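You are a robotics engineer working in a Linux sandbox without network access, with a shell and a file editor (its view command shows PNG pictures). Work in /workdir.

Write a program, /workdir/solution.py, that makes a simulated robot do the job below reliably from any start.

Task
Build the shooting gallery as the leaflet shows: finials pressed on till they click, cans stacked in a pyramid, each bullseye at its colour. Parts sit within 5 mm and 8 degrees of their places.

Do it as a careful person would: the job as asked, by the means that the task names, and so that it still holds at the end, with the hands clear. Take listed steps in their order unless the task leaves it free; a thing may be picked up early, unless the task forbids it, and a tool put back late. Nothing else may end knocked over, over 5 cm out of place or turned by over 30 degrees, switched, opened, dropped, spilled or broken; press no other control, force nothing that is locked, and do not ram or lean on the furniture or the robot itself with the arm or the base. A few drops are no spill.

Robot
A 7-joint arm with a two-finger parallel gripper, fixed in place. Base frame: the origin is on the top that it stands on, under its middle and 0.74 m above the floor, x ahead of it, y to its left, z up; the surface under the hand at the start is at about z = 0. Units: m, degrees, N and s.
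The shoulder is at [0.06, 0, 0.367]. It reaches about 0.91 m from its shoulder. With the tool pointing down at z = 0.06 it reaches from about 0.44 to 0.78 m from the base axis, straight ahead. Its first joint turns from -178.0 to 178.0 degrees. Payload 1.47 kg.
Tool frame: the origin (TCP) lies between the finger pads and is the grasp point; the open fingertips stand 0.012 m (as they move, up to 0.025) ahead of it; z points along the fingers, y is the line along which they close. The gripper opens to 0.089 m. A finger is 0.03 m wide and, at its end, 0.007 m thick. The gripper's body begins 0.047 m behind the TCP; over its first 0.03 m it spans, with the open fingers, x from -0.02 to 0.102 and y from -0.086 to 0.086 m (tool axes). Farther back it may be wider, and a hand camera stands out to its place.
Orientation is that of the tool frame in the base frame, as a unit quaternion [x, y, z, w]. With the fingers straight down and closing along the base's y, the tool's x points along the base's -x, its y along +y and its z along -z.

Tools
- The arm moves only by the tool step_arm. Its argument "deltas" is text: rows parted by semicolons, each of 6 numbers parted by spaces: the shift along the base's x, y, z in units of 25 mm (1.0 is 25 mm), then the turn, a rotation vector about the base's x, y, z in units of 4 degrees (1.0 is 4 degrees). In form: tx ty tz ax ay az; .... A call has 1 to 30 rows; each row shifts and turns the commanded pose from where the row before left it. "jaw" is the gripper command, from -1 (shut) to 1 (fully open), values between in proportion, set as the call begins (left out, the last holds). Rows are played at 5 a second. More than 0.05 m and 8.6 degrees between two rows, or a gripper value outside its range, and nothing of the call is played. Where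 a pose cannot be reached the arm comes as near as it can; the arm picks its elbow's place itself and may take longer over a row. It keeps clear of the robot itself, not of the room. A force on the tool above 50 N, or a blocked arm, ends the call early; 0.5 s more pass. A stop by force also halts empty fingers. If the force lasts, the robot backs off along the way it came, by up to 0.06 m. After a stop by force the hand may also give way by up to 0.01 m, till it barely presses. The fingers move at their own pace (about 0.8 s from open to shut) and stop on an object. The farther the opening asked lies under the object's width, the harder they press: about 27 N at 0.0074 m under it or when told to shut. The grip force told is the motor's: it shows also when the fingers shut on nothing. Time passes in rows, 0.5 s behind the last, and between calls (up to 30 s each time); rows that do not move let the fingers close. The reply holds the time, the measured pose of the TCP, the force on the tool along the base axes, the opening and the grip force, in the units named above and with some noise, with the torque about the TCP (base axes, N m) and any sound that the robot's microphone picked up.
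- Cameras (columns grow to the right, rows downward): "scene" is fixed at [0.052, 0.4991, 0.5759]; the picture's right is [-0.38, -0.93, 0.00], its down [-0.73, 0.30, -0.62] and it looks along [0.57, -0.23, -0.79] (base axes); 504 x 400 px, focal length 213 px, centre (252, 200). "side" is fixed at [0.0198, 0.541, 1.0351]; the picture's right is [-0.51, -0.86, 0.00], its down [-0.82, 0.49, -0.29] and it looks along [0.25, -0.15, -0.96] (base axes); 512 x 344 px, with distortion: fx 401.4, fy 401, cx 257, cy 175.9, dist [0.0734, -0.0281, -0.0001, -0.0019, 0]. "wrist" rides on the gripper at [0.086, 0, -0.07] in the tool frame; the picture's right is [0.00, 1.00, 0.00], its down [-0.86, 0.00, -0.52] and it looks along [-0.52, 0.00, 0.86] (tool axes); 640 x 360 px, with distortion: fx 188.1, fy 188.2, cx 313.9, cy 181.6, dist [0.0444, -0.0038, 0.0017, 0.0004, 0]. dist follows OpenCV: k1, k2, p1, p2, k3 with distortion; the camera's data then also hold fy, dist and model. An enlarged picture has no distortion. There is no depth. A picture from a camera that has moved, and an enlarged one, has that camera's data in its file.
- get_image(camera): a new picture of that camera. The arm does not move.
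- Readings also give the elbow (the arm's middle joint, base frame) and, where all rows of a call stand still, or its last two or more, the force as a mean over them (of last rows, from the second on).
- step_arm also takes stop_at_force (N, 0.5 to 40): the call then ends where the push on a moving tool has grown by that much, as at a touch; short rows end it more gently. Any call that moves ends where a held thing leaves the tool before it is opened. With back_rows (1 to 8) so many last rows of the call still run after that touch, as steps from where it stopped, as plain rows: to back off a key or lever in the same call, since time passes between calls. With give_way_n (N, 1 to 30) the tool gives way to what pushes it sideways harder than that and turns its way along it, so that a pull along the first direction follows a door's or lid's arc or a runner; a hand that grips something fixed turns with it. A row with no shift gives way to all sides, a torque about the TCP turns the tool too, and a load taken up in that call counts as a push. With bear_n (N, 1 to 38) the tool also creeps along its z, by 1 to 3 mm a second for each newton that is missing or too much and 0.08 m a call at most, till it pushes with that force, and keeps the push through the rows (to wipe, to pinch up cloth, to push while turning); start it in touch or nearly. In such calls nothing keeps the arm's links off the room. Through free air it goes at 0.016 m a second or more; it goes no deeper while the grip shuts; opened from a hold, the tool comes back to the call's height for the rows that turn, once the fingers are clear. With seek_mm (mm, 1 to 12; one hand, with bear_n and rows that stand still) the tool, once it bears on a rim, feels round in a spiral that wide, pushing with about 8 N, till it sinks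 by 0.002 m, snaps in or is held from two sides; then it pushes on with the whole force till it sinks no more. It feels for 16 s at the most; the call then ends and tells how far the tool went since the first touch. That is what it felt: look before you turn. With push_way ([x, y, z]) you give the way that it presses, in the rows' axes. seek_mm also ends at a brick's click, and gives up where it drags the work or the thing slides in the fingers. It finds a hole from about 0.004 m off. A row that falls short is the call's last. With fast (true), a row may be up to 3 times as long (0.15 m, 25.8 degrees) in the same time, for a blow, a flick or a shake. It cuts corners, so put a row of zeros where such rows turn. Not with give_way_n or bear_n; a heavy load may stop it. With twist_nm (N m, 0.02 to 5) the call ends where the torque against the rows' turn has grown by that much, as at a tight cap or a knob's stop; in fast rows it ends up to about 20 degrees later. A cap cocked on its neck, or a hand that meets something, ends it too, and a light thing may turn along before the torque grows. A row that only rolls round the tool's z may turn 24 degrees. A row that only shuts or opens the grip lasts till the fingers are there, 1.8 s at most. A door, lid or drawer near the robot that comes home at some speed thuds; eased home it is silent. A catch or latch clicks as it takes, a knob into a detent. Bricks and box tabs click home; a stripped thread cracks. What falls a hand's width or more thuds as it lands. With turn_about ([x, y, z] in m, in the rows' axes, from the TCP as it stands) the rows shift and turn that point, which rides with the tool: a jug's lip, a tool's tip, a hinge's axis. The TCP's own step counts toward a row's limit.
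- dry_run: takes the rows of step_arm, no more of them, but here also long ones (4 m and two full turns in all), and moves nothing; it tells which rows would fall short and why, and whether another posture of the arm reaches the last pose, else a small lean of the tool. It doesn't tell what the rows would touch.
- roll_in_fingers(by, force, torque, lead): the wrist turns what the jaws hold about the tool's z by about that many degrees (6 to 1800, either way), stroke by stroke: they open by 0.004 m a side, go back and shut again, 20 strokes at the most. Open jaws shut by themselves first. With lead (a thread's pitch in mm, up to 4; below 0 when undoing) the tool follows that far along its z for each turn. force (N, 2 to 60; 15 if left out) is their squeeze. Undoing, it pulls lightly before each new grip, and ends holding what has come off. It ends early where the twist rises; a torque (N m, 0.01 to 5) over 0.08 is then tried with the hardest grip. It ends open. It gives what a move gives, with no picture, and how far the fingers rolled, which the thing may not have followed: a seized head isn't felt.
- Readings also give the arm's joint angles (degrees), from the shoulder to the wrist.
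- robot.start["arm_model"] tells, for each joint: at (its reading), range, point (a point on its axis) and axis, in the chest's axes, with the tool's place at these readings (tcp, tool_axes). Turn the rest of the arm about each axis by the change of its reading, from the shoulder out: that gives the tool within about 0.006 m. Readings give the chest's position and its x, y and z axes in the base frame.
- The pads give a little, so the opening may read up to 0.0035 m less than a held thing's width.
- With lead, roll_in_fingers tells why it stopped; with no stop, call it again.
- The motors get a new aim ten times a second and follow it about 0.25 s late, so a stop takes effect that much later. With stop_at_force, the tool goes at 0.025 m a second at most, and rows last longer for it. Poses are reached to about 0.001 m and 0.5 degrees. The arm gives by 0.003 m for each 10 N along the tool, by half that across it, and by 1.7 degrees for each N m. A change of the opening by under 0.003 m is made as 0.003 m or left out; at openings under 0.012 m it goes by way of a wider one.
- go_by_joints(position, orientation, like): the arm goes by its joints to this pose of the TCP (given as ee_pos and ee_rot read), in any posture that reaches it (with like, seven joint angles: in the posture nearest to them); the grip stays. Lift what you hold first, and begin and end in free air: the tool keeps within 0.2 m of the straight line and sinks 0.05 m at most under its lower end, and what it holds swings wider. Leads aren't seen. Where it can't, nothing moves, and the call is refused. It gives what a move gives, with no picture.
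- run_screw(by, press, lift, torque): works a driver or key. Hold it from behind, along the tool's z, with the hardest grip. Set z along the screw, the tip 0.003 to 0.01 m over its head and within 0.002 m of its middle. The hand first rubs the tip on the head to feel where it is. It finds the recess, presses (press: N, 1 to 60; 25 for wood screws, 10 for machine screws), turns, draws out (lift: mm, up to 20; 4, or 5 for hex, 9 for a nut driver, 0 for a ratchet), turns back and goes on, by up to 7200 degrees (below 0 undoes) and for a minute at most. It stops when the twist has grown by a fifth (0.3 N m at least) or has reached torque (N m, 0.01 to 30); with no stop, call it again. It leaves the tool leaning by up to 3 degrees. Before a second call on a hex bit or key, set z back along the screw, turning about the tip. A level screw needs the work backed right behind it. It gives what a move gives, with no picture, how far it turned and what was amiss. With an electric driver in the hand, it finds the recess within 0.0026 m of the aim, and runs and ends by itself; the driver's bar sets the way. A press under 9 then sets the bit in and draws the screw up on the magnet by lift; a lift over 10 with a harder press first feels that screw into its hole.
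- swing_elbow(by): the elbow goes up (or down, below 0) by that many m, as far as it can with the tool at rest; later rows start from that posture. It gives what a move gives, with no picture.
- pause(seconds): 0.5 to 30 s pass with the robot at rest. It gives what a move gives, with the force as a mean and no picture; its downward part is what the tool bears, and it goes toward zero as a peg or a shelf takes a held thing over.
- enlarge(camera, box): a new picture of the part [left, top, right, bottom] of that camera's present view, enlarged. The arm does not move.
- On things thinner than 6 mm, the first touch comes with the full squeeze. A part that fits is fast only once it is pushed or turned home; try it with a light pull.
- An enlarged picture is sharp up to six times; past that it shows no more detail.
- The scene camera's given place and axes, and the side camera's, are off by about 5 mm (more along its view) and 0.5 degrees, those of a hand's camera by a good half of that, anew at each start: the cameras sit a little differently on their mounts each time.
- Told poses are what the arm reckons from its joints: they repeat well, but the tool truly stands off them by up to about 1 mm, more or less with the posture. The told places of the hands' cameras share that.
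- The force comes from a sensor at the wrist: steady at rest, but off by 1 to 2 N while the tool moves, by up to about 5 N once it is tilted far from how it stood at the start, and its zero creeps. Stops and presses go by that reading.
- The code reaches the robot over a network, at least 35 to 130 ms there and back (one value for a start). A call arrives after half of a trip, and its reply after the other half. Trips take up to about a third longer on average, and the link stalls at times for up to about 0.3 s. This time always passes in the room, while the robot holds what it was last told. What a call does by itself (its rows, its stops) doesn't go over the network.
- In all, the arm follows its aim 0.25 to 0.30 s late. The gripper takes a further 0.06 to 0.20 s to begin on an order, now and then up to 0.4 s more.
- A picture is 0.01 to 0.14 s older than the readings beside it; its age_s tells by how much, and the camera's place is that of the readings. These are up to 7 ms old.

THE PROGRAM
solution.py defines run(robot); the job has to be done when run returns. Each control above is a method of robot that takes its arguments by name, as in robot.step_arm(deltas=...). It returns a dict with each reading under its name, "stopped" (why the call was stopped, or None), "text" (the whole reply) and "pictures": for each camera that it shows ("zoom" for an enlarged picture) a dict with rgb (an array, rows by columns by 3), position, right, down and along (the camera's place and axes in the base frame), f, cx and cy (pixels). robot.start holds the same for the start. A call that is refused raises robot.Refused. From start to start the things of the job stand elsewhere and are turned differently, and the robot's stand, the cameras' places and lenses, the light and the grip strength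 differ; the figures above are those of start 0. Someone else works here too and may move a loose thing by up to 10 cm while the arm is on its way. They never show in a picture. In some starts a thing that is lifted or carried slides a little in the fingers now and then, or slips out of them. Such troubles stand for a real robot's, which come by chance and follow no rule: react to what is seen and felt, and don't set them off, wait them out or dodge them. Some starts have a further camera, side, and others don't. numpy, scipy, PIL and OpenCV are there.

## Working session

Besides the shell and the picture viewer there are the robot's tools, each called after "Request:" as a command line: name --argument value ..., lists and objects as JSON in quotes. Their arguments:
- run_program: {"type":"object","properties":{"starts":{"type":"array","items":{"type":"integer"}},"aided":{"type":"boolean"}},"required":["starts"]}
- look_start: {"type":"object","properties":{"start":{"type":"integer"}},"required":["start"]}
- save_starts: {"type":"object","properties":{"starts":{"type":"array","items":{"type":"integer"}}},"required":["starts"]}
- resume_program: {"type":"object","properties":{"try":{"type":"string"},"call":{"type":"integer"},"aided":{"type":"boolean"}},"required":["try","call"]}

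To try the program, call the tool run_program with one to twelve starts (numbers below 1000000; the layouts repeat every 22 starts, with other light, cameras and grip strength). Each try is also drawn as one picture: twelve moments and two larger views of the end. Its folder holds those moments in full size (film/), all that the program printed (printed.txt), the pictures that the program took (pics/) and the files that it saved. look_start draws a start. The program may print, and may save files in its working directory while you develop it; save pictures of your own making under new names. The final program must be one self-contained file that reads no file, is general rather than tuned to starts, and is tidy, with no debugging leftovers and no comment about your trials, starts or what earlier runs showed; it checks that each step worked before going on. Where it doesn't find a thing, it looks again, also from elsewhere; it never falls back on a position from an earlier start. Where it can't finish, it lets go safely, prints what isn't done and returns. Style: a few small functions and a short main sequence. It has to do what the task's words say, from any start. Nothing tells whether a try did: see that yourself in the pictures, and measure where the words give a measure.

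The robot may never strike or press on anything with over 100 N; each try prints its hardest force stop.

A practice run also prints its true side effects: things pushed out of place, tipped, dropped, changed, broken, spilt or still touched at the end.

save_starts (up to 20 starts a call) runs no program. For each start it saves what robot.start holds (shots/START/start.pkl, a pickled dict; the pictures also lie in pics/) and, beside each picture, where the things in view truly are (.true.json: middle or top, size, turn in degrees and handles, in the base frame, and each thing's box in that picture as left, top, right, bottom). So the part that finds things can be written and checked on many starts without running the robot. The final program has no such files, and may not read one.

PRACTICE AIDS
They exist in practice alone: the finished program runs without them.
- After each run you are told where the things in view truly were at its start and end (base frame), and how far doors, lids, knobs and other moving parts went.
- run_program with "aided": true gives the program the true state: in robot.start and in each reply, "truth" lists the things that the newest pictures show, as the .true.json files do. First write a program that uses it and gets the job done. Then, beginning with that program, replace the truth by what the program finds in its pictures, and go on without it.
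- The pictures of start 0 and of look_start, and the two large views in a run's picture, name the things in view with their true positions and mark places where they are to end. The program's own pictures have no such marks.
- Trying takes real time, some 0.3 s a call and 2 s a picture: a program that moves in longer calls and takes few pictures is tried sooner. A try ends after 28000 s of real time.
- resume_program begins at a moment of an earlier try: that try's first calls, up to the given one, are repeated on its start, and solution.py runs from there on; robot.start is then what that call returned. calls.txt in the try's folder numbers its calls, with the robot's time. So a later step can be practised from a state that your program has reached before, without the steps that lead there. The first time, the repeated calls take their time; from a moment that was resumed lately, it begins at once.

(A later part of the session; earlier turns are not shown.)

```bash
cd /workdir; ls; ls runs | tail; wc -l src/*.py; cat runs/010_start2/log.txt | cut -c1-220 | head -200
```

```text
ba.py
build.py
cal0.npy
dev_tail.py
dv.py
ed.py
geo.py
lib0.py
mont.py
ov.py
pics
pk.py
runs
shots
solution.py
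src
start0
t.py
t2.py
t3.py
t4.py
t5.py
t6.py
t7.py
tr.py
v
x
008_start12
008_start13
008_start18
008_start7
008_start8
009_start17
009_start4
009_start7
009_start9
010_start2
  126 src/a_geometry.py
  200 src/b_vision.py
  149 src/c_kit.py
  137 src/d_arm.py
  100 src/e_setup.py
   82 src/g_search.py
  117 src/h_bench.py
   60 src/i_plan.py
  114 src/j_steps.py
    8 src/z_main.py
 1093 total
[1]   ! get_image {'taken': ''}
[3]   ! swing_elbow {'out of reach, approached as far as the arm can': 'row 1'}
[4]   ! get_image {'taken': ''}
[4] board scene [18.  0.  0.  0.  0.  0.] [18.49  0.92 -3.88  0.   -0.   -0.06] 0.9388888888888889
[7]   ! enlarge {'1.77 times; it has an f, cx and cy of its own': ''}
[7] sighting [-1.62  0.75 -1.11 -0.    0.24 -0.03] 0.9967637540453075
[8]   ! enlarge {'3.03 times; it has an f, cx and cy of its own': ''}
[8] sighting [-1.42 -0.34 -5.23 -0.11 -0.02 -0.18] 0.8615384615384616
[11]   ! enlarge {'1.84 times; it has an f, cx and cy of its own': ''}
[11] sighting [-0.54 -0.35 -0.92  0.26 -0.    0.01] 1.0
[12]   ! enlarge {'3.03 times; it has an f, cx and cy of its own': ''}
[12] sighting [-1.41 -0.29 -5.23 -0.11 -0.01 -0.15] 0.9692307692307692
[15]   ! enlarge {'1.71 times; it has an f, cx and cy of its own': ''}
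[15] sighting [-1.88 -1.39 -1.13 -0.01 -0.15 -0.03] 1.0
[16]   ! enlarge {'3.03 times; it has an f, cx and cy of its own': ''}
[16] sighting [-1.42 -0.31 -5.26 -0.11 -0.01 -0.13] 0.9846153846153847
[16] calibrated [-0.26  1.15 -5.06 -0.21 -0.06 -0.2  -1.63 -0.3   4.08  0.12] rms 0.07871773445021582 kit [ 295.14 -288.62   11.2    -0.     -0.   -179.94]
[16] travel 0 0 20 [-270.    -61.03  211.32]
[18]   ! enlarge {'2.40 times; it has an f, cx and cy of its own': ''}
[18] travel 0 0 20 [-270.    118.97  211.32]
[20]   ! enlarge {'2.38 times; it has an f, cx and cy of its own': ''}
[20] travel 0 0 20 [-90.   118.97 211.32]
[22]   ! enlarge {'2.40 times; it has an f, cx and cy of its own': ''}
[22] travel 0 0 20 [-90.   -61.03 211.32]
[24]   ! enlarge {'2.40 times; it has an f, cx and cy of its own': ''}
[24] travel 0 0 20 [ 58.74 -31.92 211.32]
[26]   ! enlarge {'2.44 times; it has an f, cx and cy of its own': ''}
[26] travel 0 0 20 [ 90.   118.97 211.32]
[28]   ! enlarge {'2.38 times; it has an f, cx and cy of its own': ''}
[28] travel 0 0 20 [270.   118.97 211.32]
[30]   ! enlarge {'2.38 times; it has an f, cx and cy of its own': ''}
[30] travel 0 0 20 [295.56  36.94 211.32]
[32]   ! enlarge {'2.64 times; it has an f, cx and cy of its own': ''}
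[32] find beam red 0.89(336,25,0;90)
[32] find slat blue 0.76(0,161,0;0)
[32] find slat green 0.73(0,122,0;0) 0.05(-211,-72,0;-1) 0.04(-153,-74,0;1)
[32] find slat teal 0.56(-335,25,1;90)
[32] find post wood 0.79(210,134,0;-180) 0.78(-210,135,0;0) 0.78(-210,135,0;0) 0.78(-210,135,0;0)
[32] find bullseye blue 0.64(-275,35,1;0) 0.04(31,-64,18;-2)
[32] find bullseye green 0.74(-203,-65,0;0)
[32] find bullseye red 0.72(-203,35,0;0) 0.38(334,145,0;89) 0.38(324,-73,0;84)
[32] find bullseye yellow 0.75(-275,-65,0;-1) 0.04(-91,-64,18;3)
[32] find can orange 0.94(203,-11,0;0) 0.94(269,-81,-1;0) 0.93(203,-81,0;0) 0.92(152,111,0;0) 0.88(264,30,0;0) 0.88(269,-11,0;0) 0.30(273,133,-1;0) 0.26(-248,164,0;0)
[32] find finial white 0.87(275,134,0;0) 0.82(-249,165,0;0) 0.35(-1,-106,0;0) 0.22(-46,-106,0;0)
[32] plan post wood 0.1 grip [  0.   0. 100.   0.   0. 180.] roll 0 pick [-209.51  134.9   100.17] -180 614
[34] travel 0 0 19.5 [-209.51  134.9   161.17]
[36]   ! enlarge {'4.04 times; it has an f, cx and cy of its own': ''}
[36] sight post [-0.01  0.27  0.01  0.    0.   -0.26] 0.84
[42] closed 28.0 [0.31 0.23 0.18] [0.1, 0.3, 0.2] [-0.06, 0.01, 0.0] 28.1
[43] lifted 28.0 [-0.3, 0.4, -0.8] [-0.06, -0.03, -0.01]
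[43] travel 0 0 5.0 [-119.69   54.    147.82]
[45]   ! enlarge {'2.19 times; it has an f, cx and cy of its own': ''}
[45] in hand [-0.94 -0.08 -1.08 -0.02 -0.16  0.03] 0.92
[45] site [0.65 0.55 0.  ] 0.74
[49] lined up [-0.43 -0.21  0.49 -0.1   0.16  0.31]
[50]   ! step_arm {'stopped': "stopped in row 6: the force on the tool changed by as much as was asked; the commanded pose now lies on the row's line, as far along as the tool got", 'stopped in row 6': "the force on the 
[50] lowered [ 0.33 -0.06 10.1  -0.21 -0.18  0.31] [-0.3, 0.4, -0.3] [0.06, 0.04, -0.01] 28.0
[52]   ! enlarge {'2.20 times; it has an f, cx and cy of its own': ''}
[52] in hand [-0.23  0.11  0.15  0.06  0.26 -0.  ] 0.92
[52] site [0.74 0.36 0.01] 0.76
[56] lined up [-0.33 -0.09  0.24 -0.27  0.24  0.3 ]
[57] lowered [ 0.02  0.41 -1.86  0.18 -0.1  -0.27] [-1.8, 1.0, 6.4] [0.09, 0.17, 0.0] 28.0
[58] released [-0.06 -0.01 -1.86  0.18  0.13 -0.27] [-0.1, 0.0, 0.4]
[60]   ! enlarge {'3.87 times; it has an f, cx and cy of its own': ''}
[60] sight post [ 0.64  0.12 -1.61  0.07 -0.4  -0.22] 0.74
[60] RESULT post [ 1.37  0.48 -1.6 ] 0.4
[60] plan post wood 0.0 grip [  0.   0. 100.  -0.  -0. -90.] roll 0 pick [210.34 134.3   99.82] 90 424
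[62] travel 0 0 3.2 [210.34 134.3  160.82]
[64]   ! enlarge {'3.74 times; it has an f, cx and cy of its own': ''}
[64] sight post [ 0.12 -0.36 -0.16  0.    0.    0.  ] 0.86
[70] closed 24.0 [-0.25 -0.32  0.07] [-0.1, 0.0, 0.1] [0.0, -0.06, 0.0] 27.4
[71] lifted 24.0 [0.2, 0.3, -0.8] [-0.04, 0.04, -0.01]
[71] travel 0 0 4.7 [120.    54.39 147.92]
[73]   ! enlarge {'2.11 times; it has an f, cx and cy of its own': ''}
[73] in hand [-0.55 -0.44 -0.58 -0.2  -0.09  0.02] 0.9
[73] site [-0.09 -0.84  0.01] 0.77
[74] lined up [-0.17  0.25 -0.02  0.09 -0.2   0.04]
[75] lowered [-0.08  0.2  -2.12 -0.08  0.12  0.04] [-0.8, 2.8, 7.8] [0.25, 0.12, -0.01] 24.0
[76] released [ 0.23  0.1  -2.02  0.09  0.12  0.04] [0.1, -0.1, 0.3]
[78]   ! enlarge {'3.71 times; it has an f, cx and cy of its own': ''}
[78] sight post [-0.2  -0.38 -1.01 -0.59  0.05  0.01] 0.78
[78] RESULT post [-0.3  -1.22 -1.  ] 0.6
[78] plan slat green 0.7 grip [ 20.     0.    22.69   0.   -10.     0.  ] roll 0 pick [-19.63 121.62  23.02] 180 464
[80] travel 0 15 8.8 [-19.63 121.62  58.02]
[83]   ! enlarge {'2.35 times; it has an f, cx and cy of its own': ''}
[84]   ! enlarge {'2.82 times; it has an f, cx and cy of its own': ''}
[84] sight slat [ 0.43  0.32  0.25 -0.    0.    0.06] 0.93
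[90] closed 6.0 [-0.36 -0.31  0.07] [0.2, -0.7, 0.3] [-0.06, -0.01, 0.08] 27.5
[91] lifted 6.0 [0.2, -0.3, -0.3] [0.04, 0.03, 0.0]
[91] travel 0 15 5.6 [-20.36  54.   181.68]
[93]   ! enlarge {'1.92 times; it has an f, cx and cy of its own': ''}
[94]   ! enlarge {'2.45 times; it has an f, cx and cy of its own': ''}
[94] in hand [ 0.35 -0.01 -0.86  0.01  0.91  0.07] 0.78
[94] site [0. 0. 0.] 0.0
[96] lined up [-0.22  0.08 -0.12 -0.15  0.34 -0.33]
[97]   ! step_arm {'stopped': "stopped in row 25: the force on the tool changed by as much as was asked; the commanded pose now lies on the row's line, as far along as the tool got", 'stopped in row 25': "the force on th
[97] lowered [-0.63  0.29 -0.84  0.32 -0.35 -0.25] [-0.3, -0.1, 0.1] [-0.01, -0.06, -0.02] 6.0
[98] released [-0.78  0.25 -0.96  0.32 -0.35 -0.25] [0.1, 0.2, 0.1]
[100]   ! enlarge {'2.33 times; it has an f, cx and cy of its own': ''}
[101]   ! enlarge {'2.83 times; it has an f, cx and cy of its own': ''}
[101] sight slat [ 0.    0.26  0.63 -0.04 -0.11 -0.28] 0.96
[101] RESULT slat [0.   0.26 0.63] 0.1
[101] plan slat teal 0.5 grip [20.  0. 20.  0.  0.  0.] roll 0 pick [-334.81   45.33   20.66] 90 663
[103] travel 0 90 3.6 [-334.81   45.33   55.66]
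[106]   ! enlarge {'2.31 times; it has an f, cx and cy of its own': ''}
[107]   ! enlarge {'3.09 times; it has an f, cx and cy of its own': ''}
[107] sight slat [-0.26  0.11  0.13  0.    0.    0.35] 0.75
[111] closed 6.0 [-0.02 -0.05  0.2 ] [-0.2, 0.6, 0.0] [-0.09, -0.03, -0.01] 27.1
[112] lifted 6.0 [-0.4, 0.3, -0.1] [-0.05, -0.05, -0.01]
[112] travel 0 15 5.3 [-20.02  54.   178.9 ]
[115]   ! enlarge {'1.94 times; it has an f, cx and cy of its own': ''}
[116]   ! enlarge {'2.77 times; it has an f, cx and cy of its own': ''}
[116] in hand [ 0.25 -0.03 -0.3   0.   -0.7   0.05] 0.88
[116] site [0. 0. 0.] 0.0
[117] lined up [ 0.13 -0.16 -0.15 -0.    0.24  0.11]
[118]   ! step_arm {'stopped': "stopped in row 18: the force on the tool changed by as much as was asked; the commanded pose now lies on the row's line, as far along as the tool got", 'stopped in row 18': "the force on t
[118] lowered [-0.97  0.69  0.35 -0.    0.24  0.22] [0.0, -0.1, 1.0] [0.04, -0.04, -0.01] 6.0
[119] released [-0.89  0.61  0.33 -0.    0.24  0.22] [-0.2, -0.3, 0.4]
[121]   ! enlarge {'2.31 times; it has an f, cx and cy of its own': ''}
[122]   ! enlarge {'3.07 times; it has an f, cx and cy of its own': ''}
[122] sight slat [ 0.01  0.66  1.48 -0.09 -0.09  0.17] 0.9
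[122] RESULT slat [0.01 0.66 1.48] 0.1
[122] plan slat blue 0.5 grip [20.  0. 20.  0.  0.  0.] roll 0 pick [-19.7  161.38  19.61] 180 521
[124] travel 0 0 7.7 [-19.7  161.38  54.61]
[126]   ! enlarge {'2.31 times; it has an f, cx and cy of its own': ''}
[127]   ! enlarge {'3.09 times; it has an f, cx and cy of its own': ''}
[127] sight slat [ 0.08  0.62  0.4  -0.   -0.    0.05] 0.98
[130] closed 6.0 [-0.22 -0.13 -0.09] [0.0, 0.4, -0.1] [-0.07, 0.0, -0.02] 27.3
[131] lifted 6.0 [-0.2, 0.3, -0.3] [-0.05, -0.03, -0.01]
[131] travel 0 15 5.9 [-20.22  54.   179.09]
[133]   ! enlarge {'1.95 times; it has an f, cx and cy of its own': ''}
[134]   ! enlarge {'2.77 times; it has an f, cx and cy of its own': ''}
[134] in hand [ 0.25 -0.04 -0.74  0.   -0.48  0.05] 0.86
[134] site [0. 0. 0.] 0.0
[136] lined up [ 0.03  0.07 -0.27 -0.23  0.02  0.1 ]
[137] lowered [-1.04  0.71 -1.1  -0.12  0.37  0.22] [-0.3, 0.4, 3.1] [-0.03, -0.16, -0.01] 6.0
[138] released [ 0.09  0.32 -2.77 -0.23 -0.09 -0.24] [-0.2, 0.3, 0.1]
[140]   ! enlarge {'2.32 times; it has an f, cx and cy of its own': ''}
[141]   ! enlarge {'3.12 times; it has an f, cx and cy of its own': ''}
[141] sight slat [ 0.01  0.19  1.43 -0.02 -0.4  -0.15] 0.96
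[141] RESULT slat [0.01 0.19 1.43] 0.4
[141] plan beam red 1.8 grip [-70.   0.   3.   0.   0.   0.] roll 0 pick [335.46 -45.21   3.18] 90 276
[143] travel 0 15 0.2 [335.46 -45.21  38.18]
[145]   ! enlarge {'2.22 times; it has an f, cx and cy of its own': ''}
[146]   ! enlarge {'3.31 times; it has an f, cx and cy of its own': ''}
[146] sight beam [-0.34 -0.51 -0.    0.   -0.    0.1 ] 0.99
[152] closed 28.0 [ 0.02  0.16 -0.02] [0.0, -0.5, 0.0] [0.09, 0.01, -0.01] 28.0
[153] lifted 28.0 [0.1, 0.0, -0.9] [0.03, 0.01, -0.01]
[153] travel 0 0 12.2 [ 70.22  54.   186.02]
[156]   ! enlarge {'2.02 times; it has an f, cx and cy of its own': ''}
[157]   ! enlarge {'3.05 times; it has an f, cx and cy of its own': ''}
[157] in hand [-2.61 -0.01 -0.08  0.01 -0.43 -0.02] 0.99
[157] site [0. 0. 0.] 0.0
[161] lined up [ 0.91  0.01 -0.15 -0.02 -0.02  0.15]
[162]   ! step_arm {'stopped': "stopped in row 12: the force on the tool changed by as much as was asked; the commanded pose now lies on the row's line, as far along as the tool got", 'stopped in row 12': "the force on t
[162] lowered [-1.12  0.74 -0.61  0.1   0.43 -0.08] [-0.6, 0.4, 0.8] [-0.04, 0.01, 0.01] 28.0
[163] released [-1.19  0.64 -1.12  0.1   0.43 -0.08] [0.0, -0.1, 0.3]
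[165]   ! enlarge {'2.24 times; it has an f, cx and cy of its own': ''}
[166]   ! enlarge {'3.25 times; it has an f, cx and cy of its own': ''}
[166] sight beam [ 0.44  0.86 -0.38 -0.08  0.36 -0.1 ] 1.0
[166] RESULT beam [ 0.44  0.86 -0.38] 0.4
[166] plan finial white 0.9 grip [0. 0. 6. 0. 0. 0.] roll 0 pick [-248.68  164.92    6.46] 150 668
[168] travel 0 0 17.0 [-248.68  164.92   41.46]
[170]   ! enlarge {'5.99 times; it has an f, cx and cy of its own': ''}
[170] sight finial [-0.02  0.35  0.08 -0.   -0.    0.  ] 0.99
[175] closed 20.8 [ 0.29  0.06 -0.06] [0.0, 0.4, 0.0] [-0.07, 0.0, -0.01] 28.1
[176] lifted 20.8 [-0.2, 0.1, -0.5] [-0.02, -0.02, -0.01]
[176] travel 0 0 11.2 [-123.78   53.82  189.16]
[178]   ! enlarge {'4.56 times; it has an f, cx and cy of its own': ''}
[178] in hand [-0.55  0.05 -0.3  -0.02  0.9   0.  ] 0.79
[178] site [-0.76  0.53 -0.05] 0.95
[180] lined up [ 0.19 -0.13  0.09 -0.22 -0.09 -0.3 ]
[181]   ! step_arm {'heard': 'snap'}
[181] lowered [-3.67  3.24 -3.4   0.64  0.94  0.17] [-1.2, 1.6, 14.8] [-0.02, -0.02, -0.01] 20.0
[182] released [-3.38  3.22 -3.1   0.54  0.98  0.17] [0.0, 0.0, 0.3]
[184]   ! enlarge {'5.99 times; it has an f, cx and cy of its own': ''}
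[184] sight finial [ 0.14  0.18  0.32  0.24  0.1  -0.  ] 0.82
[184] RESULT finial [-0.62  0.71  0.27] 0.3
[184] plan finial white 0.7 grip [ -6.     0.     5.69   0.   -10.     0.  ] roll 0 pick [275.35 128.24   5.77] 90 381
[186] travel 0 0 3.0 [275.35 128.24  40.77]
[188]   ! enlarge {'5.99 times; it has an f, cx and cy of its own': ''}
[188] sight finial [ 0.09 -0.01  0.21 -0.   -0.   -0.  ] 0.97
[194] closed 20.8 [-0.3   0.78  0.65] [0.0, 0.1, 0.5] [-0.01, 0.0, 0.0] 27.8
[195] lifted 20.8 [0.2, -0.3, 0.0] [0.05, 0.03, -0.01]
[195] travel 0 0 18.6 [127.66  49.64 188.  ]
[197]   ! enlarge {'5.14 times; it has an f, cx and cy of its own': ''}
[197] in hand [-0.14 -0.02 -0.22 -0.27  0.75  0.05] 0.65
[197] site [ 0.88 -0.12  0.02] 0.72
[198] lined up [ 0.15 -0.07 -0.07  0.06 -0.27 -0.2 ]
[199]   ! step_arm {'heard': 'snap'}
[199] lowered [-1.47  4.3  -3.15  0.9   0.59  0.38] [-0.1, 1.5, 16.6] [-0.1, -0.09, -0.02] 20.8
[200] released [-1.43  4.05 -3.07  0.68  0.69  0.3 ] [-0.1, -0.3, -0.4]
[202]   ! enlarge {'5.98 times; it has an f, cx and cy of its own': ''}
[202] sight finial [-1.01  0.18  0.54 -0.87 -0.53  0.  ] 0.72
[202] RESULT finial [-0.13  0.06  0.56] 1.0
[202] plan can orange 1.0 grip [ 6.    0.    6.19  0.   10.    0.  ] roll 0 pick [152.29 117.27   6.43] 90 468
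[204] travel 0 0 2.2 [152.29 117.27  41.43]
[206]   ! enlarge {'5.89 times; it has an f, cx and cy of its own': ''}
[206] sight can [0.09 0.58 0.6  0.   0.   0.  ] 0.96
[212] closed 24.8 [-0.71  0.14 -0.04] [-0.2, -0.3, -0.5] [0.06, -0.02, -0.01] 27.7
```

```bash
cd /workdir; cat src/a_geometry.py src/b_vision.py src/c_kit.py
```

```text
"""Builds the shooting gallery of the leaflet.

Lengths are in mm and angles in degrees; poses are 4x4 matrices.
Kit frame:  origin on the mat under the middle of the base board, x to the right, y to the back.
Part frame: origin in the middle of the part's underside, z up.
Hand frame: origin between the shut fingertips, x toward the camera, y along the jaws, z toward the wrist.
"""
from dataclasses import dataclass
from functools import lru_cache
from itertools import islice, product

import cv2
import numpy as np
from numpy.linalg import inv, norm
from scipy.ndimage import grey_dilation, map_coordinates, maximum_filter
from scipy.optimize import least_squares
from scipy.spatial.transform import Rotation


class Trouble(Exception):
    """A step did not work."""


# ---------------------------------------------------------------- poses and solids

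def at(x=0.0, y=0.0, z=0.0):
    pose = np.eye(4)
    pose[:3, 3] = x, y, z
    return pose


def motion(six):
    """The pose for a shift and a rotation vector."""
    pose = at(*six[:3])
    pose[:3, :3] = Rotation.from_rotvec(np.array(six[3:], float), degrees=True).as_matrix()
    return pose


def turn(x=0.0, y=0.0, z=0.0):
    return motion([0, 0, 0, x, y, z])


def difference(start, end):
    """The shift and the rotation vector from one pose to another, along the outer axes."""
    rotation = Rotation.from_matrix(end[:3, :3] @ start[:3, :3].T)
    return np.r_[end[:3, 3] - start[:3, 3], rotation.as_rotvec(degrees=True)]


def moved(pose, six):
    """The pose shifted, and turned about its own origin, along the outer axes."""
    return at(*pose[:3, 3]) @ motion(six) @ at(*-pose[:3, 3]) @ pose


def apply(pose, points):
    return np.asarray(points, float) @ pose[:3, :3].T + pose[:3, 3]


def heading(vector):
    return np.degrees(np.arctan2(vector[1], vector[0]))


def tilt(pose):
    return np.degrees(np.arccos(np.clip(pose[2, 2], -1, 1)))


def wrap(angle):
    return (angle + 180) % 360 - 180


def corners(xs, ys, zs):
    return np.array(list(product(xs, ys, zs)), float)


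def ring(radius, z, x=0.0, y=0.0):
    angles = np.linspace(0, 2 * np.pi, 64, endpoint=False)
    return np.c_[x + radius * np.cos(angles), y + radius * np.sin(angles), np.full(64, float(z))]


@dataclass(eq=False)
class Solid:
    """A box, or a cylinder along its z."""
    pose: np.ndarray
    half: np.ndarray
    round: bool = False

    def put(self, pose):
        return Solid(pose @ self.pose, self.half, self.round)

    def distance(self, points):
        local = np.abs((points - self.pose[:3, 3]) @ self.pose[:3, :3])
        if self.round:
            out = np.stack([np.hypot(local[..., 0], local[..., 1]), local[..., 2]], -1) - self.half[1:]
        else:
            out = local - self.half
        return norm(np.maximum(out, 0), axis=-1) + np.minimum(out.max(-1), 0)

    def hides(self, eye, points):
        back = inv(self.pose)
        origin = apply(back, eye)
        rays = apply(back, points) - origin + 1e-9
        ends = np.stack([(-self.half - origin) / rays, (self.half - origin) / rays])
        enter, leave = ends.min(0).max(-1), ends.max(0).min(-1)
        return (enter < leave) & (enter < 1) & (leave > 0)

    def skin(self, spacing):
        """Points on the surface."""
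        grid = corners(*(np.linspace(-1, 1, int(np.ceil(2 * h / spacing)) + 1) for h in self.half))
        grid = grid[np.abs(grid).max(1) == 1]
        if self.round:
            grid[:, :2] *= np.abs(grid[:, :2]).max(1)[:, None] / (norm(grid[:, :2], axis=1)[:, None] + 1e-9)
        return apply(self.pose, grid * self.half)


def box(xs, ys, zs):
    limits = np.array([xs, ys, zs], float)
    return Solid(at(*limits.mean(1)), np.abs(limits[:, 1] - limits[:, 0]) / 2)


def cylinder(radius, zs, x=0.0, y=0.0):
    return Solid(at(x, y, np.mean(zs)), np.array([radius, radius, (zs[1] - zs[0]) / 2]), True)


def span(half, middle=0.0):
    return middle - half, middle + half


# ---------------------------------------------------------------- pictures

TONES = np.array([[1 / 3, 1, 0.5], [1 / 3, -1, 0.5], [1 / 3, 0, -1]], np.float32)


def tones(rgb):
    """Brightness, redness and yellowness."""
    return np.asarray(rgb, np.float32) @ TONES


def hues(values):
    """Redness and yellowness as shares of the brightness."""
    return values[..., 1:] / (values[..., :1] + 10)


def told_camera(picture):
    pose = at(*1000 * np.asarray(picture["position"]))
    axes = np.column_stack([picture["right"], picture["down"], picture["along"]])
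    pose[:3, :3] = Rotation.from_matrix(axes).as_matrix()
    return pose


class View:
    """A picture, the pose of its camera, and the solids that may block the sight."""

    def __init__(self, picture, camera, hand=None, blockers=()):
        self.picture, self.camera, self.hand, self.blockers = picture, camera, hand, list(blockers)
        self.size = np.array(picture["rgb"].shape[1::-1])
        self.tones = tones(cv2.GaussianBlur(picture["rgb"].astype(np.float32), (0, 0), 1.0))

    def project(self, points, camera=None):
        lens = self.picture
        local = apply(inv(self.camera if camera is None else camera), points)
        x, y = np.moveaxis(np.clip(local[..., :2] / np.maximum(local[..., 2:], 1), -3, 3), -1, 0)
        k1, k2, p1, p2, _ = lens.get("dist", np.zeros(5))
        r = x * x + y * y
        gain = 1 + k1 * r + k2 * r * r
        x, y = x * gain + 2 * p1 * x * y + p2 * (r + 2 * x * x), y * gain + 2 * p2 * x * y + p1 * (r + 2 * y * y)
        return np.stack([lens["cx"] + lens["f"] * x - 0.5, lens["cy"] + lens.get("fy", lens["f"]) * y - 0.5], -1)

    def scale(self, points):
        """Pixels per mm at these points."""
        return self.picture["f"] / np.maximum(apply(inv(self.camera), points)[..., 2], 1)

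    def sees(self, points):
        pixels = self.project(points)
        seen = ((pixels > 3) & (pixels < self.size - 4)).all(-1)
        for solid in self.blockers:
            seen[seen] = ~solid.hides(self.camera[:3, 3], points[seen])
        return seen

    def sample(self, pixels):
        where = [pixels[..., 1], pixels[..., 0]]
        return np.stack([map_coordinates(self.tones[..., i], where, order=1, mode="nearest") for i in range(3)], -1)


def level_grid(xs, ys, z, step):
    x, y = np.meshgrid(np.arange(*xs, step), np.arange(*ys, step))
    return np.stack([x, y, np.full(x.shape, z)], -1).astype(float)


# ---------------------------------------------------------------- fitting outlines to pictures

@dataclass
class Shape:
    """The hull of some points, and the kind of edge it shows: bright, dark, colour or any.

    only(points, eye) tells which points of the outline can be seen from the eye.
    """
    points: np.ndarray
    edge: str
    only: object = None


@dataclass
class Marks:
    """Points of an outline, their outward directions in a view, and the edge strength along those."""
    view: View
    points: np.ndarray
    pixels: np.ndarray
    normals: np.ndarray
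    strength: np.ndarray
    scale: float


def outline(view, shape, pose):
    """Visible points on the shape's outline, and the outward direction at each in the picture."""
    pixels = view.project(apply(pose, shape.points))
    hull = cv2.convexHull(pixels.astype(np.float32), returnPoints=False)[:, 0]
    hull = np.r_[hull, hull[0]]
    sides = np.diff(pixels[hull], axis=0)
    way = np.r_[0, np.cumsum(norm(sides, axis=1))]
    stations = np.arange(2, way[-1], np.clip(way[-1] / 120, 5, 12))
    side = np.searchsorted(way, stations) - 1
    first, last = shape.points[hull[side]], shape.points[hull[side + 1]]
    share = (stations - way[side]) / np.diff(way)[side]
    near, far = view.scale(apply(pose, first)), view.scale(apply(pose, last))
    points = first + (last - first) * (share * far / (share * far + (1 - share) * near))[:, None]
    normals = sides[side][:, ::-1] * [1, -1] / np.diff(way)[side][:, None]
    keep = view.sees(apply(pose, points))
    if shape.only is not None:
        keep &= shape.only(points, apply(inv(pose), view.camera[:3, 3]))
    return points[keep], normals[keep]


def edge_strength(view, pixels, normals, reach, edge):
    steps = np.arange(-reach - 1, reach + 2)[None, :, None]
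    across = pixels[:, None] + steps * normals[:, None]
    along = 2 * normals[:, None, ::-1] * [1, -1]
    values = sum(view.sample(across + k * along) for k in (-1, 0, 1)) / 3
    change = values[:, :-2] - values[:, 2:]
    around = cv2.blur(values, (9, 1))[:, 1:-1]
    light = change[..., 0] / (around[..., 0] + 10)
    colour = norm(change[..., 1:] - hues(around) * change[..., :1], axis=-1) / (around[..., 0] + 10)
    return {"bright": light.clip(0), "dark": (-light).clip(0), "colour": colour,
            "any": np.hypot(light, colour)}[edge]


def gather(views, shapes, pose, reach):
    marks = []
    for view, shape in product(views, shapes):
        points, normals = outline(view, shape, pose)
        if len(points):
            placed = apply(pose, points)
            pixels, scale = view.project(placed), float(np.median(view.scale(placed)))
            strength = edge_strength(view, pixels, normals, int(np.clip(reach * scale, 3, 200)), shape.edge)
            marks.append(Marks(view, points, pixels, normals, strength, scale))
    return marks


def sensitivity(mark, pose, frame):
    """How far each mark moves outward, in pixels, for each of the six motions of the frame."""
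    local = inv(frame) @ pose
    shifted = [mark.view.project(apply(frame @ motion(step) @ local, mark.points)) for step in np.eye(6) * 0.05]
    return ((np.array(shifted) - mark.pixels) * mark.normals).sum(-1).T / 0.05


def nearest_edges(mark):
    """The strongest edge at each mark, in pixels outward, and whether it is distinct."""
    rows, reach = np.arange(len(mark.points)), mark.strength.shape[1] // 2
    best = mark.strength[:, 1:-1].argmax(1) + 1
    before, peak, after = (mark.strength[rows, best + k] for k in (-1, 0, 1))
    fine = np.clip((after - before) / (2 * np.maximum(2 * peak - before - after, 1e-6)), -1, 1)
    return best - reach + fine, (peak > 0.035) & (peak >= before) & (peak >= after)


def search_step(marks, slopes, offset, spread, blur, random):
    """The best of many random motions, judged on edges that are blurred by so many mm."""
    count = sum(len(m.points) for m in marks)
    weight = sum((s / m.scale).T @ (s / m.scale) for m, s in zip(marks, slopes)) / count
    root = np.linalg.cholesky(inv(weight / (1.6 * blur) ** 2 + np.diag(spread ** -2)))
    tries = np.r_[np.zeros((1, 6)), random.uniform(-2, 2, (1500, 6)) @ root.T]
    score = -0.008 * (((offset + tries) / spread) ** 2).sum(1)
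    for mark, slope in zip(marks, slopes):
        width, reach = max(blur * mark.scale, 1.5), mark.strength.shape[1] // 2
        bump = -0.5 * (np.arange(-int(1.5 * width), int(1.5 * width) + 1)[None] / width) ** 2
        merit = grey_dilation(mark.strength / (mark.strength + 0.08), structure=bump, mode="constant")
        index = np.clip(np.rint(tries @ slope.T).astype(int) + reach, 0, 2 * reach)
        score += merit[np.arange(len(slope)), index].sum(1) / count
    return tries[score.argmax()]


def polish_step(marks, slopes, offset, spread):
    """A robust least-squares motion, and the share of marks that lie on an edge."""
    found = [nearest_edges(mark) for mark in marks]
    units = [np.hypot(0.12 * mark.scale, 0.5) for mark in marks]
    slope = np.concatenate([s / unit for s, unit in zip(slopes, units)])
    gap = np.concatenate([shift / unit for (shift, _), unit in zip(found, units)])
    distinct = np.concatenate([flag for _, flag in found])
    step = np.zeros(6)
    for _ in range(6):
        weight = 0.2 * distinct / (1 + ((gap - slope @ step) / 2) ** 2) ** 2
        step = np.linalg.solve((slope.T * weight) @ slope + np.diag(spread ** -2),
                               (slope.T * weight) @ gap - offset / spread ** 2)
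    return step, np.mean(distinct & (np.abs(gap - slope @ step) < 2.5))


def fit(views, shapes, pose, spread, frame=None):
    """Moves the shapes from a guessed pose onto the edges in the views.

    spread tells how far off the guess may be, along and about the axes of the frame.
    Returns the pose and the share of the visible outline that was found.
    """
    spread, offset = np.maximum(np.array(spread, float), 1e-3), np.zeros(6)
    frame = pose if frame is None else frame
    local, random, quality = inv(frame) @ pose, np.random.default_rng(0), 0.0
    widest = max(spread[:3].max() / 1.6, 1.0)
    for blur in [*np.geomspace(widest, 0.3, 5), 0, 0, 0]:
        marks = gather(views, shapes, frame @ local, max(6 * blur, 0.8))
        if sum(len(m.points) for m in marks) < 12:
            return pose, 0.0
        slopes = [sensitivity(mark, frame @ local, frame) for mark in marks]
        if blur:
            step = search_step(marks, slopes, offset, spread, blur, random)
        else:
            step, quality = polish_step(marks, slopes, offset, spread)
        frame, offset = frame @ motion(step), offset + step
    return frame @ local, quality


# ---------------------------------------------------------------- the kit

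BOARD_TOP, BLOCK_TOP, HOLE_FLOOR, POST_TOP = 18, 36, 4, 129
DOTS = {"yellow": -90, "red": -30, "blue": 30, "green": 90}
MAT, BOARD = box(span(350), (-122, 175), (-3, 0)), box(span(145), span(80), (0, BOARD_TOP))
BLOCK = box(span(54), span(18, -2), (BOARD_TOP, BLOCK_TOP))
TABLE = box(span(1500), span(1500), (-100, -3))
LEAFLET = box(span(210), (0, 60), (0, 302)).put(at(0, 202, -3) @ turn(x=-27.3))
TUB = box((382, 620), (-31, 280), (-3, 68))
ROOM = [TABLE, MAT, BOARD, BLOCK, box(span(157), span(92), (0, 12)), LEAFLET, TUB, box(span(1500), (400, 500), (0, 1500))]

BOARD_SHAPES = [
    *(Shape(ring(7.8, BOARD_TOP, x, -68), "colour") for x in DOTS.values()),
    *(Shape(ring(12.5, BLOCK_TOP, x, -2), "dark") for x in (-29, 0, 29)),
    *(Shape(ring(14.5, BLOCK_TOP, x, -2), "bright") for x in (-29, 0, 29)),
    Shape(corners(span(145), span(80), [BOARD_TOP]), "any")]


@dataclass(eq=False)
class Kind:
    """A sort of part.

    turns:  rotations that leave it looking the same
    yaws:   the headings at which it is searched for
    grips:  poses of the hand in the part frame, each with a cost
    holder: what keeps it upright on the mat at first
    push:   the force that seats it, in N
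    """
    name: str
    solids: list
    shapes: list
    turns: list
    yaws: range
    grips: list
    holder: list
    push: float
    rolls: tuple = (0,)

    def __post_init__(self):
        self.skin = np.concatenate([solid.skin(6) for solid in self.solids])

    def cloud(self, pose):
        return apply(pose, self.skin)

    def width(self, grip):
        """How far apart the jaws are when they hold it."""
        solid, axis = self.solids[0], np.abs(grip[:3, 1] @ self.solids[0].pose[:3, :3])
        return 2 * solid.half[axis.argmax()]


@dataclass(eq=False)
class Part:
    kind: Kind
    colour: str
    pose: np.ndarray

    @property
    def solids(self):
        return [solid.put(self.pose) for solid in self.kind.solids]


def grips(height, leans, offsets=(0,), yaws=(0,), cost=0.0):
    """Hand poses with the pads' lowest corner at this height, leaning and shifted toward the camera."""
    return [(turn(z=yaw) @ at(offset, 0, height + 15.5 * abs(np.sin(np.radians(lean)))) @ turn(y=lean),
             cost + abs(lean) / 40 + abs(offset) / 60) for lean, offset, yaw in product(leans, offsets, yaws)]


def yaw_turns(step):
    return [turn(z=yaw) for yaw in range(0, 360, step)]


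def near_side(points, eye):
    return (points[:, :2] * (eye[:2] - points[:, :2])).sum(1) > 0


def face_ring(radius, y):
    return apply(at(z=43) @ turn(x=90), ring(radius, -y))


POST = Kind(
    "post", [box(span(12), span(14), (0, 125)), cylinder(4.2, (125, 149), -4)],
    [Shape(corners(span(12), span(14), [0, 125]), "any"),
     Shape(corners(span(12), span(14), [125]), "any", lambda points, _: (points[:, 0] < 4) | (np.abs(points[:, 1]) > 7)),
     Shape(np.r_[ring(4.2, 125, -4), ring(4.2, 145, -4), ring(2.2, 149, -4)], "any"),
     Shape(corners([12], span(3.5), [0, 118]), "dark", lambda points, eye: (eye[0] > 30) & (points[:, 2] < 115))],
    yaw_turns(360), range(0, 360, 30), grips(100, range(-30, 31, 10), yaws=(0, 90, 180, 270)),
    [box(span(20), span(22), (0, 12))], 10)
SLAT = Kind(
    "slat", [box(span(114.5), span(3), (0, 36))],
    [Shape(np.r_[corners(span(114.5), span(3), [2, 34]), corners(span(112.5), span(3), [0, 36])], "colour")],
    yaw_turns(180), range(0, 180, 2), grips(20, range(-20, 21, 5), (20, 30)),
    [box(span(6, x), span(11), (0, 12)) for x in (-85, 85)], 5, (0, -5, 5, -10, 10, -15, 15))
BEAM = Kind(
    "beam", [box(span(140), span(14), (0, 12))],
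    [Shape(corners(span(140), span(14), [0, 12]), "colour"), *(Shape(ring(6.5, 12, x), "dark") for x in (-124, 124))],
    yaw_turns(180), range(0, 180, 3), grips(3, range(-15, 16, 5), (-90, -80, -70, 35, 50, 70, 80, 90)), [], 6, (0, -6, 6))
FINIAL = Kind(
    "finial", [cylinder(10.5, (0, 18))],
    [Shape(ring(9, 18), "bright"), Shape(np.r_[ring(10.5, 0), ring(10.5, 12), ring(9, 18)], "any")],
    yaw_turns(10), range(1), grips(3, range(-35, 36, 5), (-6, 0, 6)) + grips(6, range(-20, 21, 10), (-6, 0, 6), cost=0.5), [], 30)
CAN = Kind(
    "can", [cylinder(12.5, (0, 28))],
    [Shape(ring(12, 28), "bright"), *(Shape(ring(12.5, z), "colour", near_side) for z in (6, 22))],
    yaw_turns(10), range(1), grips(3.5, range(-30, 31, 5), (-6, 0, 3, 6)), [], 3)
BULLSEYE = Kind(
    "bullseye", [cylinder(20, span(3)).put(at(z=43) @ turn(x=90)), box(span(7), span(3), (0, 25))],
    [Shape(np.r_[face_ring(20, -3), face_ring(20, 3)], "colour", lambda points, _: points[:, 2] > 26),
     Shape(corners(span(7), span(3), [0, 24]), "any", lambda points, _: points[:, 2] < 15)],
    yaw_turns(180), range(0, 180, 15), grips(42, range(-30, 31, 10)), [box(span(15), span(11), (0, 12))], 8, (0, -5, 5, -10, 10))


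@dataclass(eq=False)
class Seat:
    """A place in the gallery: the part's pose there, the height at which it enters, and outlines to aim by."""
    kind: Kind
    colour: str
    pose: np.ndarray
    entry: float
    shapes: list
    part: Part = None


def hole(x, y, half_x, half_y):
    """The two rims of a chamfered hole in the board."""
    return [Shape(corners(span(half_x + grow, x), span(half_y + grow, y), [BOARD_TOP - 1.2 + grow]), "any")
            for grow in (0, 1.2)]


def peg(x):
    tip = ring(2.2, POST_TOP + 24, x, 54)
    return [Shape(np.r_[ring(4.2, POST_TOP + 12, x, 54), ring(4.2, POST_TOP + 20, x, 54), tip], "any"), Shape(tip, "any")]


def leaflet(side):
    """The seats in the leaflet's order. Each row of cans begins at this side, 1 for right and -1 for left."""
    rows = [(29, 0, -29), (14.5, -14.5), (0,)]
    return [
        *(Seat(POST, "wood", at(x, 54, HOLE_FLOOR) @ turn(z=yaw), BOARD_TOP, hole(x, 54, 12.2, 14.2))
          for x, yaw in ((-120, 0), (120, 180))),
        *(Seat(SLAT, colour, at(0, 54, BOARD_TOP + 36 * row), POST_TOP, [])
          for row, colour in enumerate(("green", "teal", "blue"))),
        Seat(BEAM, "red", at(0, 54, POST_TOP), POST_TOP + 24, []),
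        *(Seat(FINIAL, "white", at(x, 54, POST_TOP + 12), POST_TOP + 24, peg(x)) for x in (-124, 124)),
        *(Seat(CAN, "orange", at(side * x, -2, BLOCK_TOP + 28 * row), BLOCK_TOP + 28 * row, [])
          for row, xs in enumerate(rows) for x in xs),
        *(Seat(BULLSEYE, colour, at(x, -52, HOLE_FLOOR), BOARD_TOP,
               [*hole(x, -52, 7.3, 3.3), Shape(ring(7.8, BOARD_TOP, x, -68), "colour")]) for colour, x in DOTS.items())]
```

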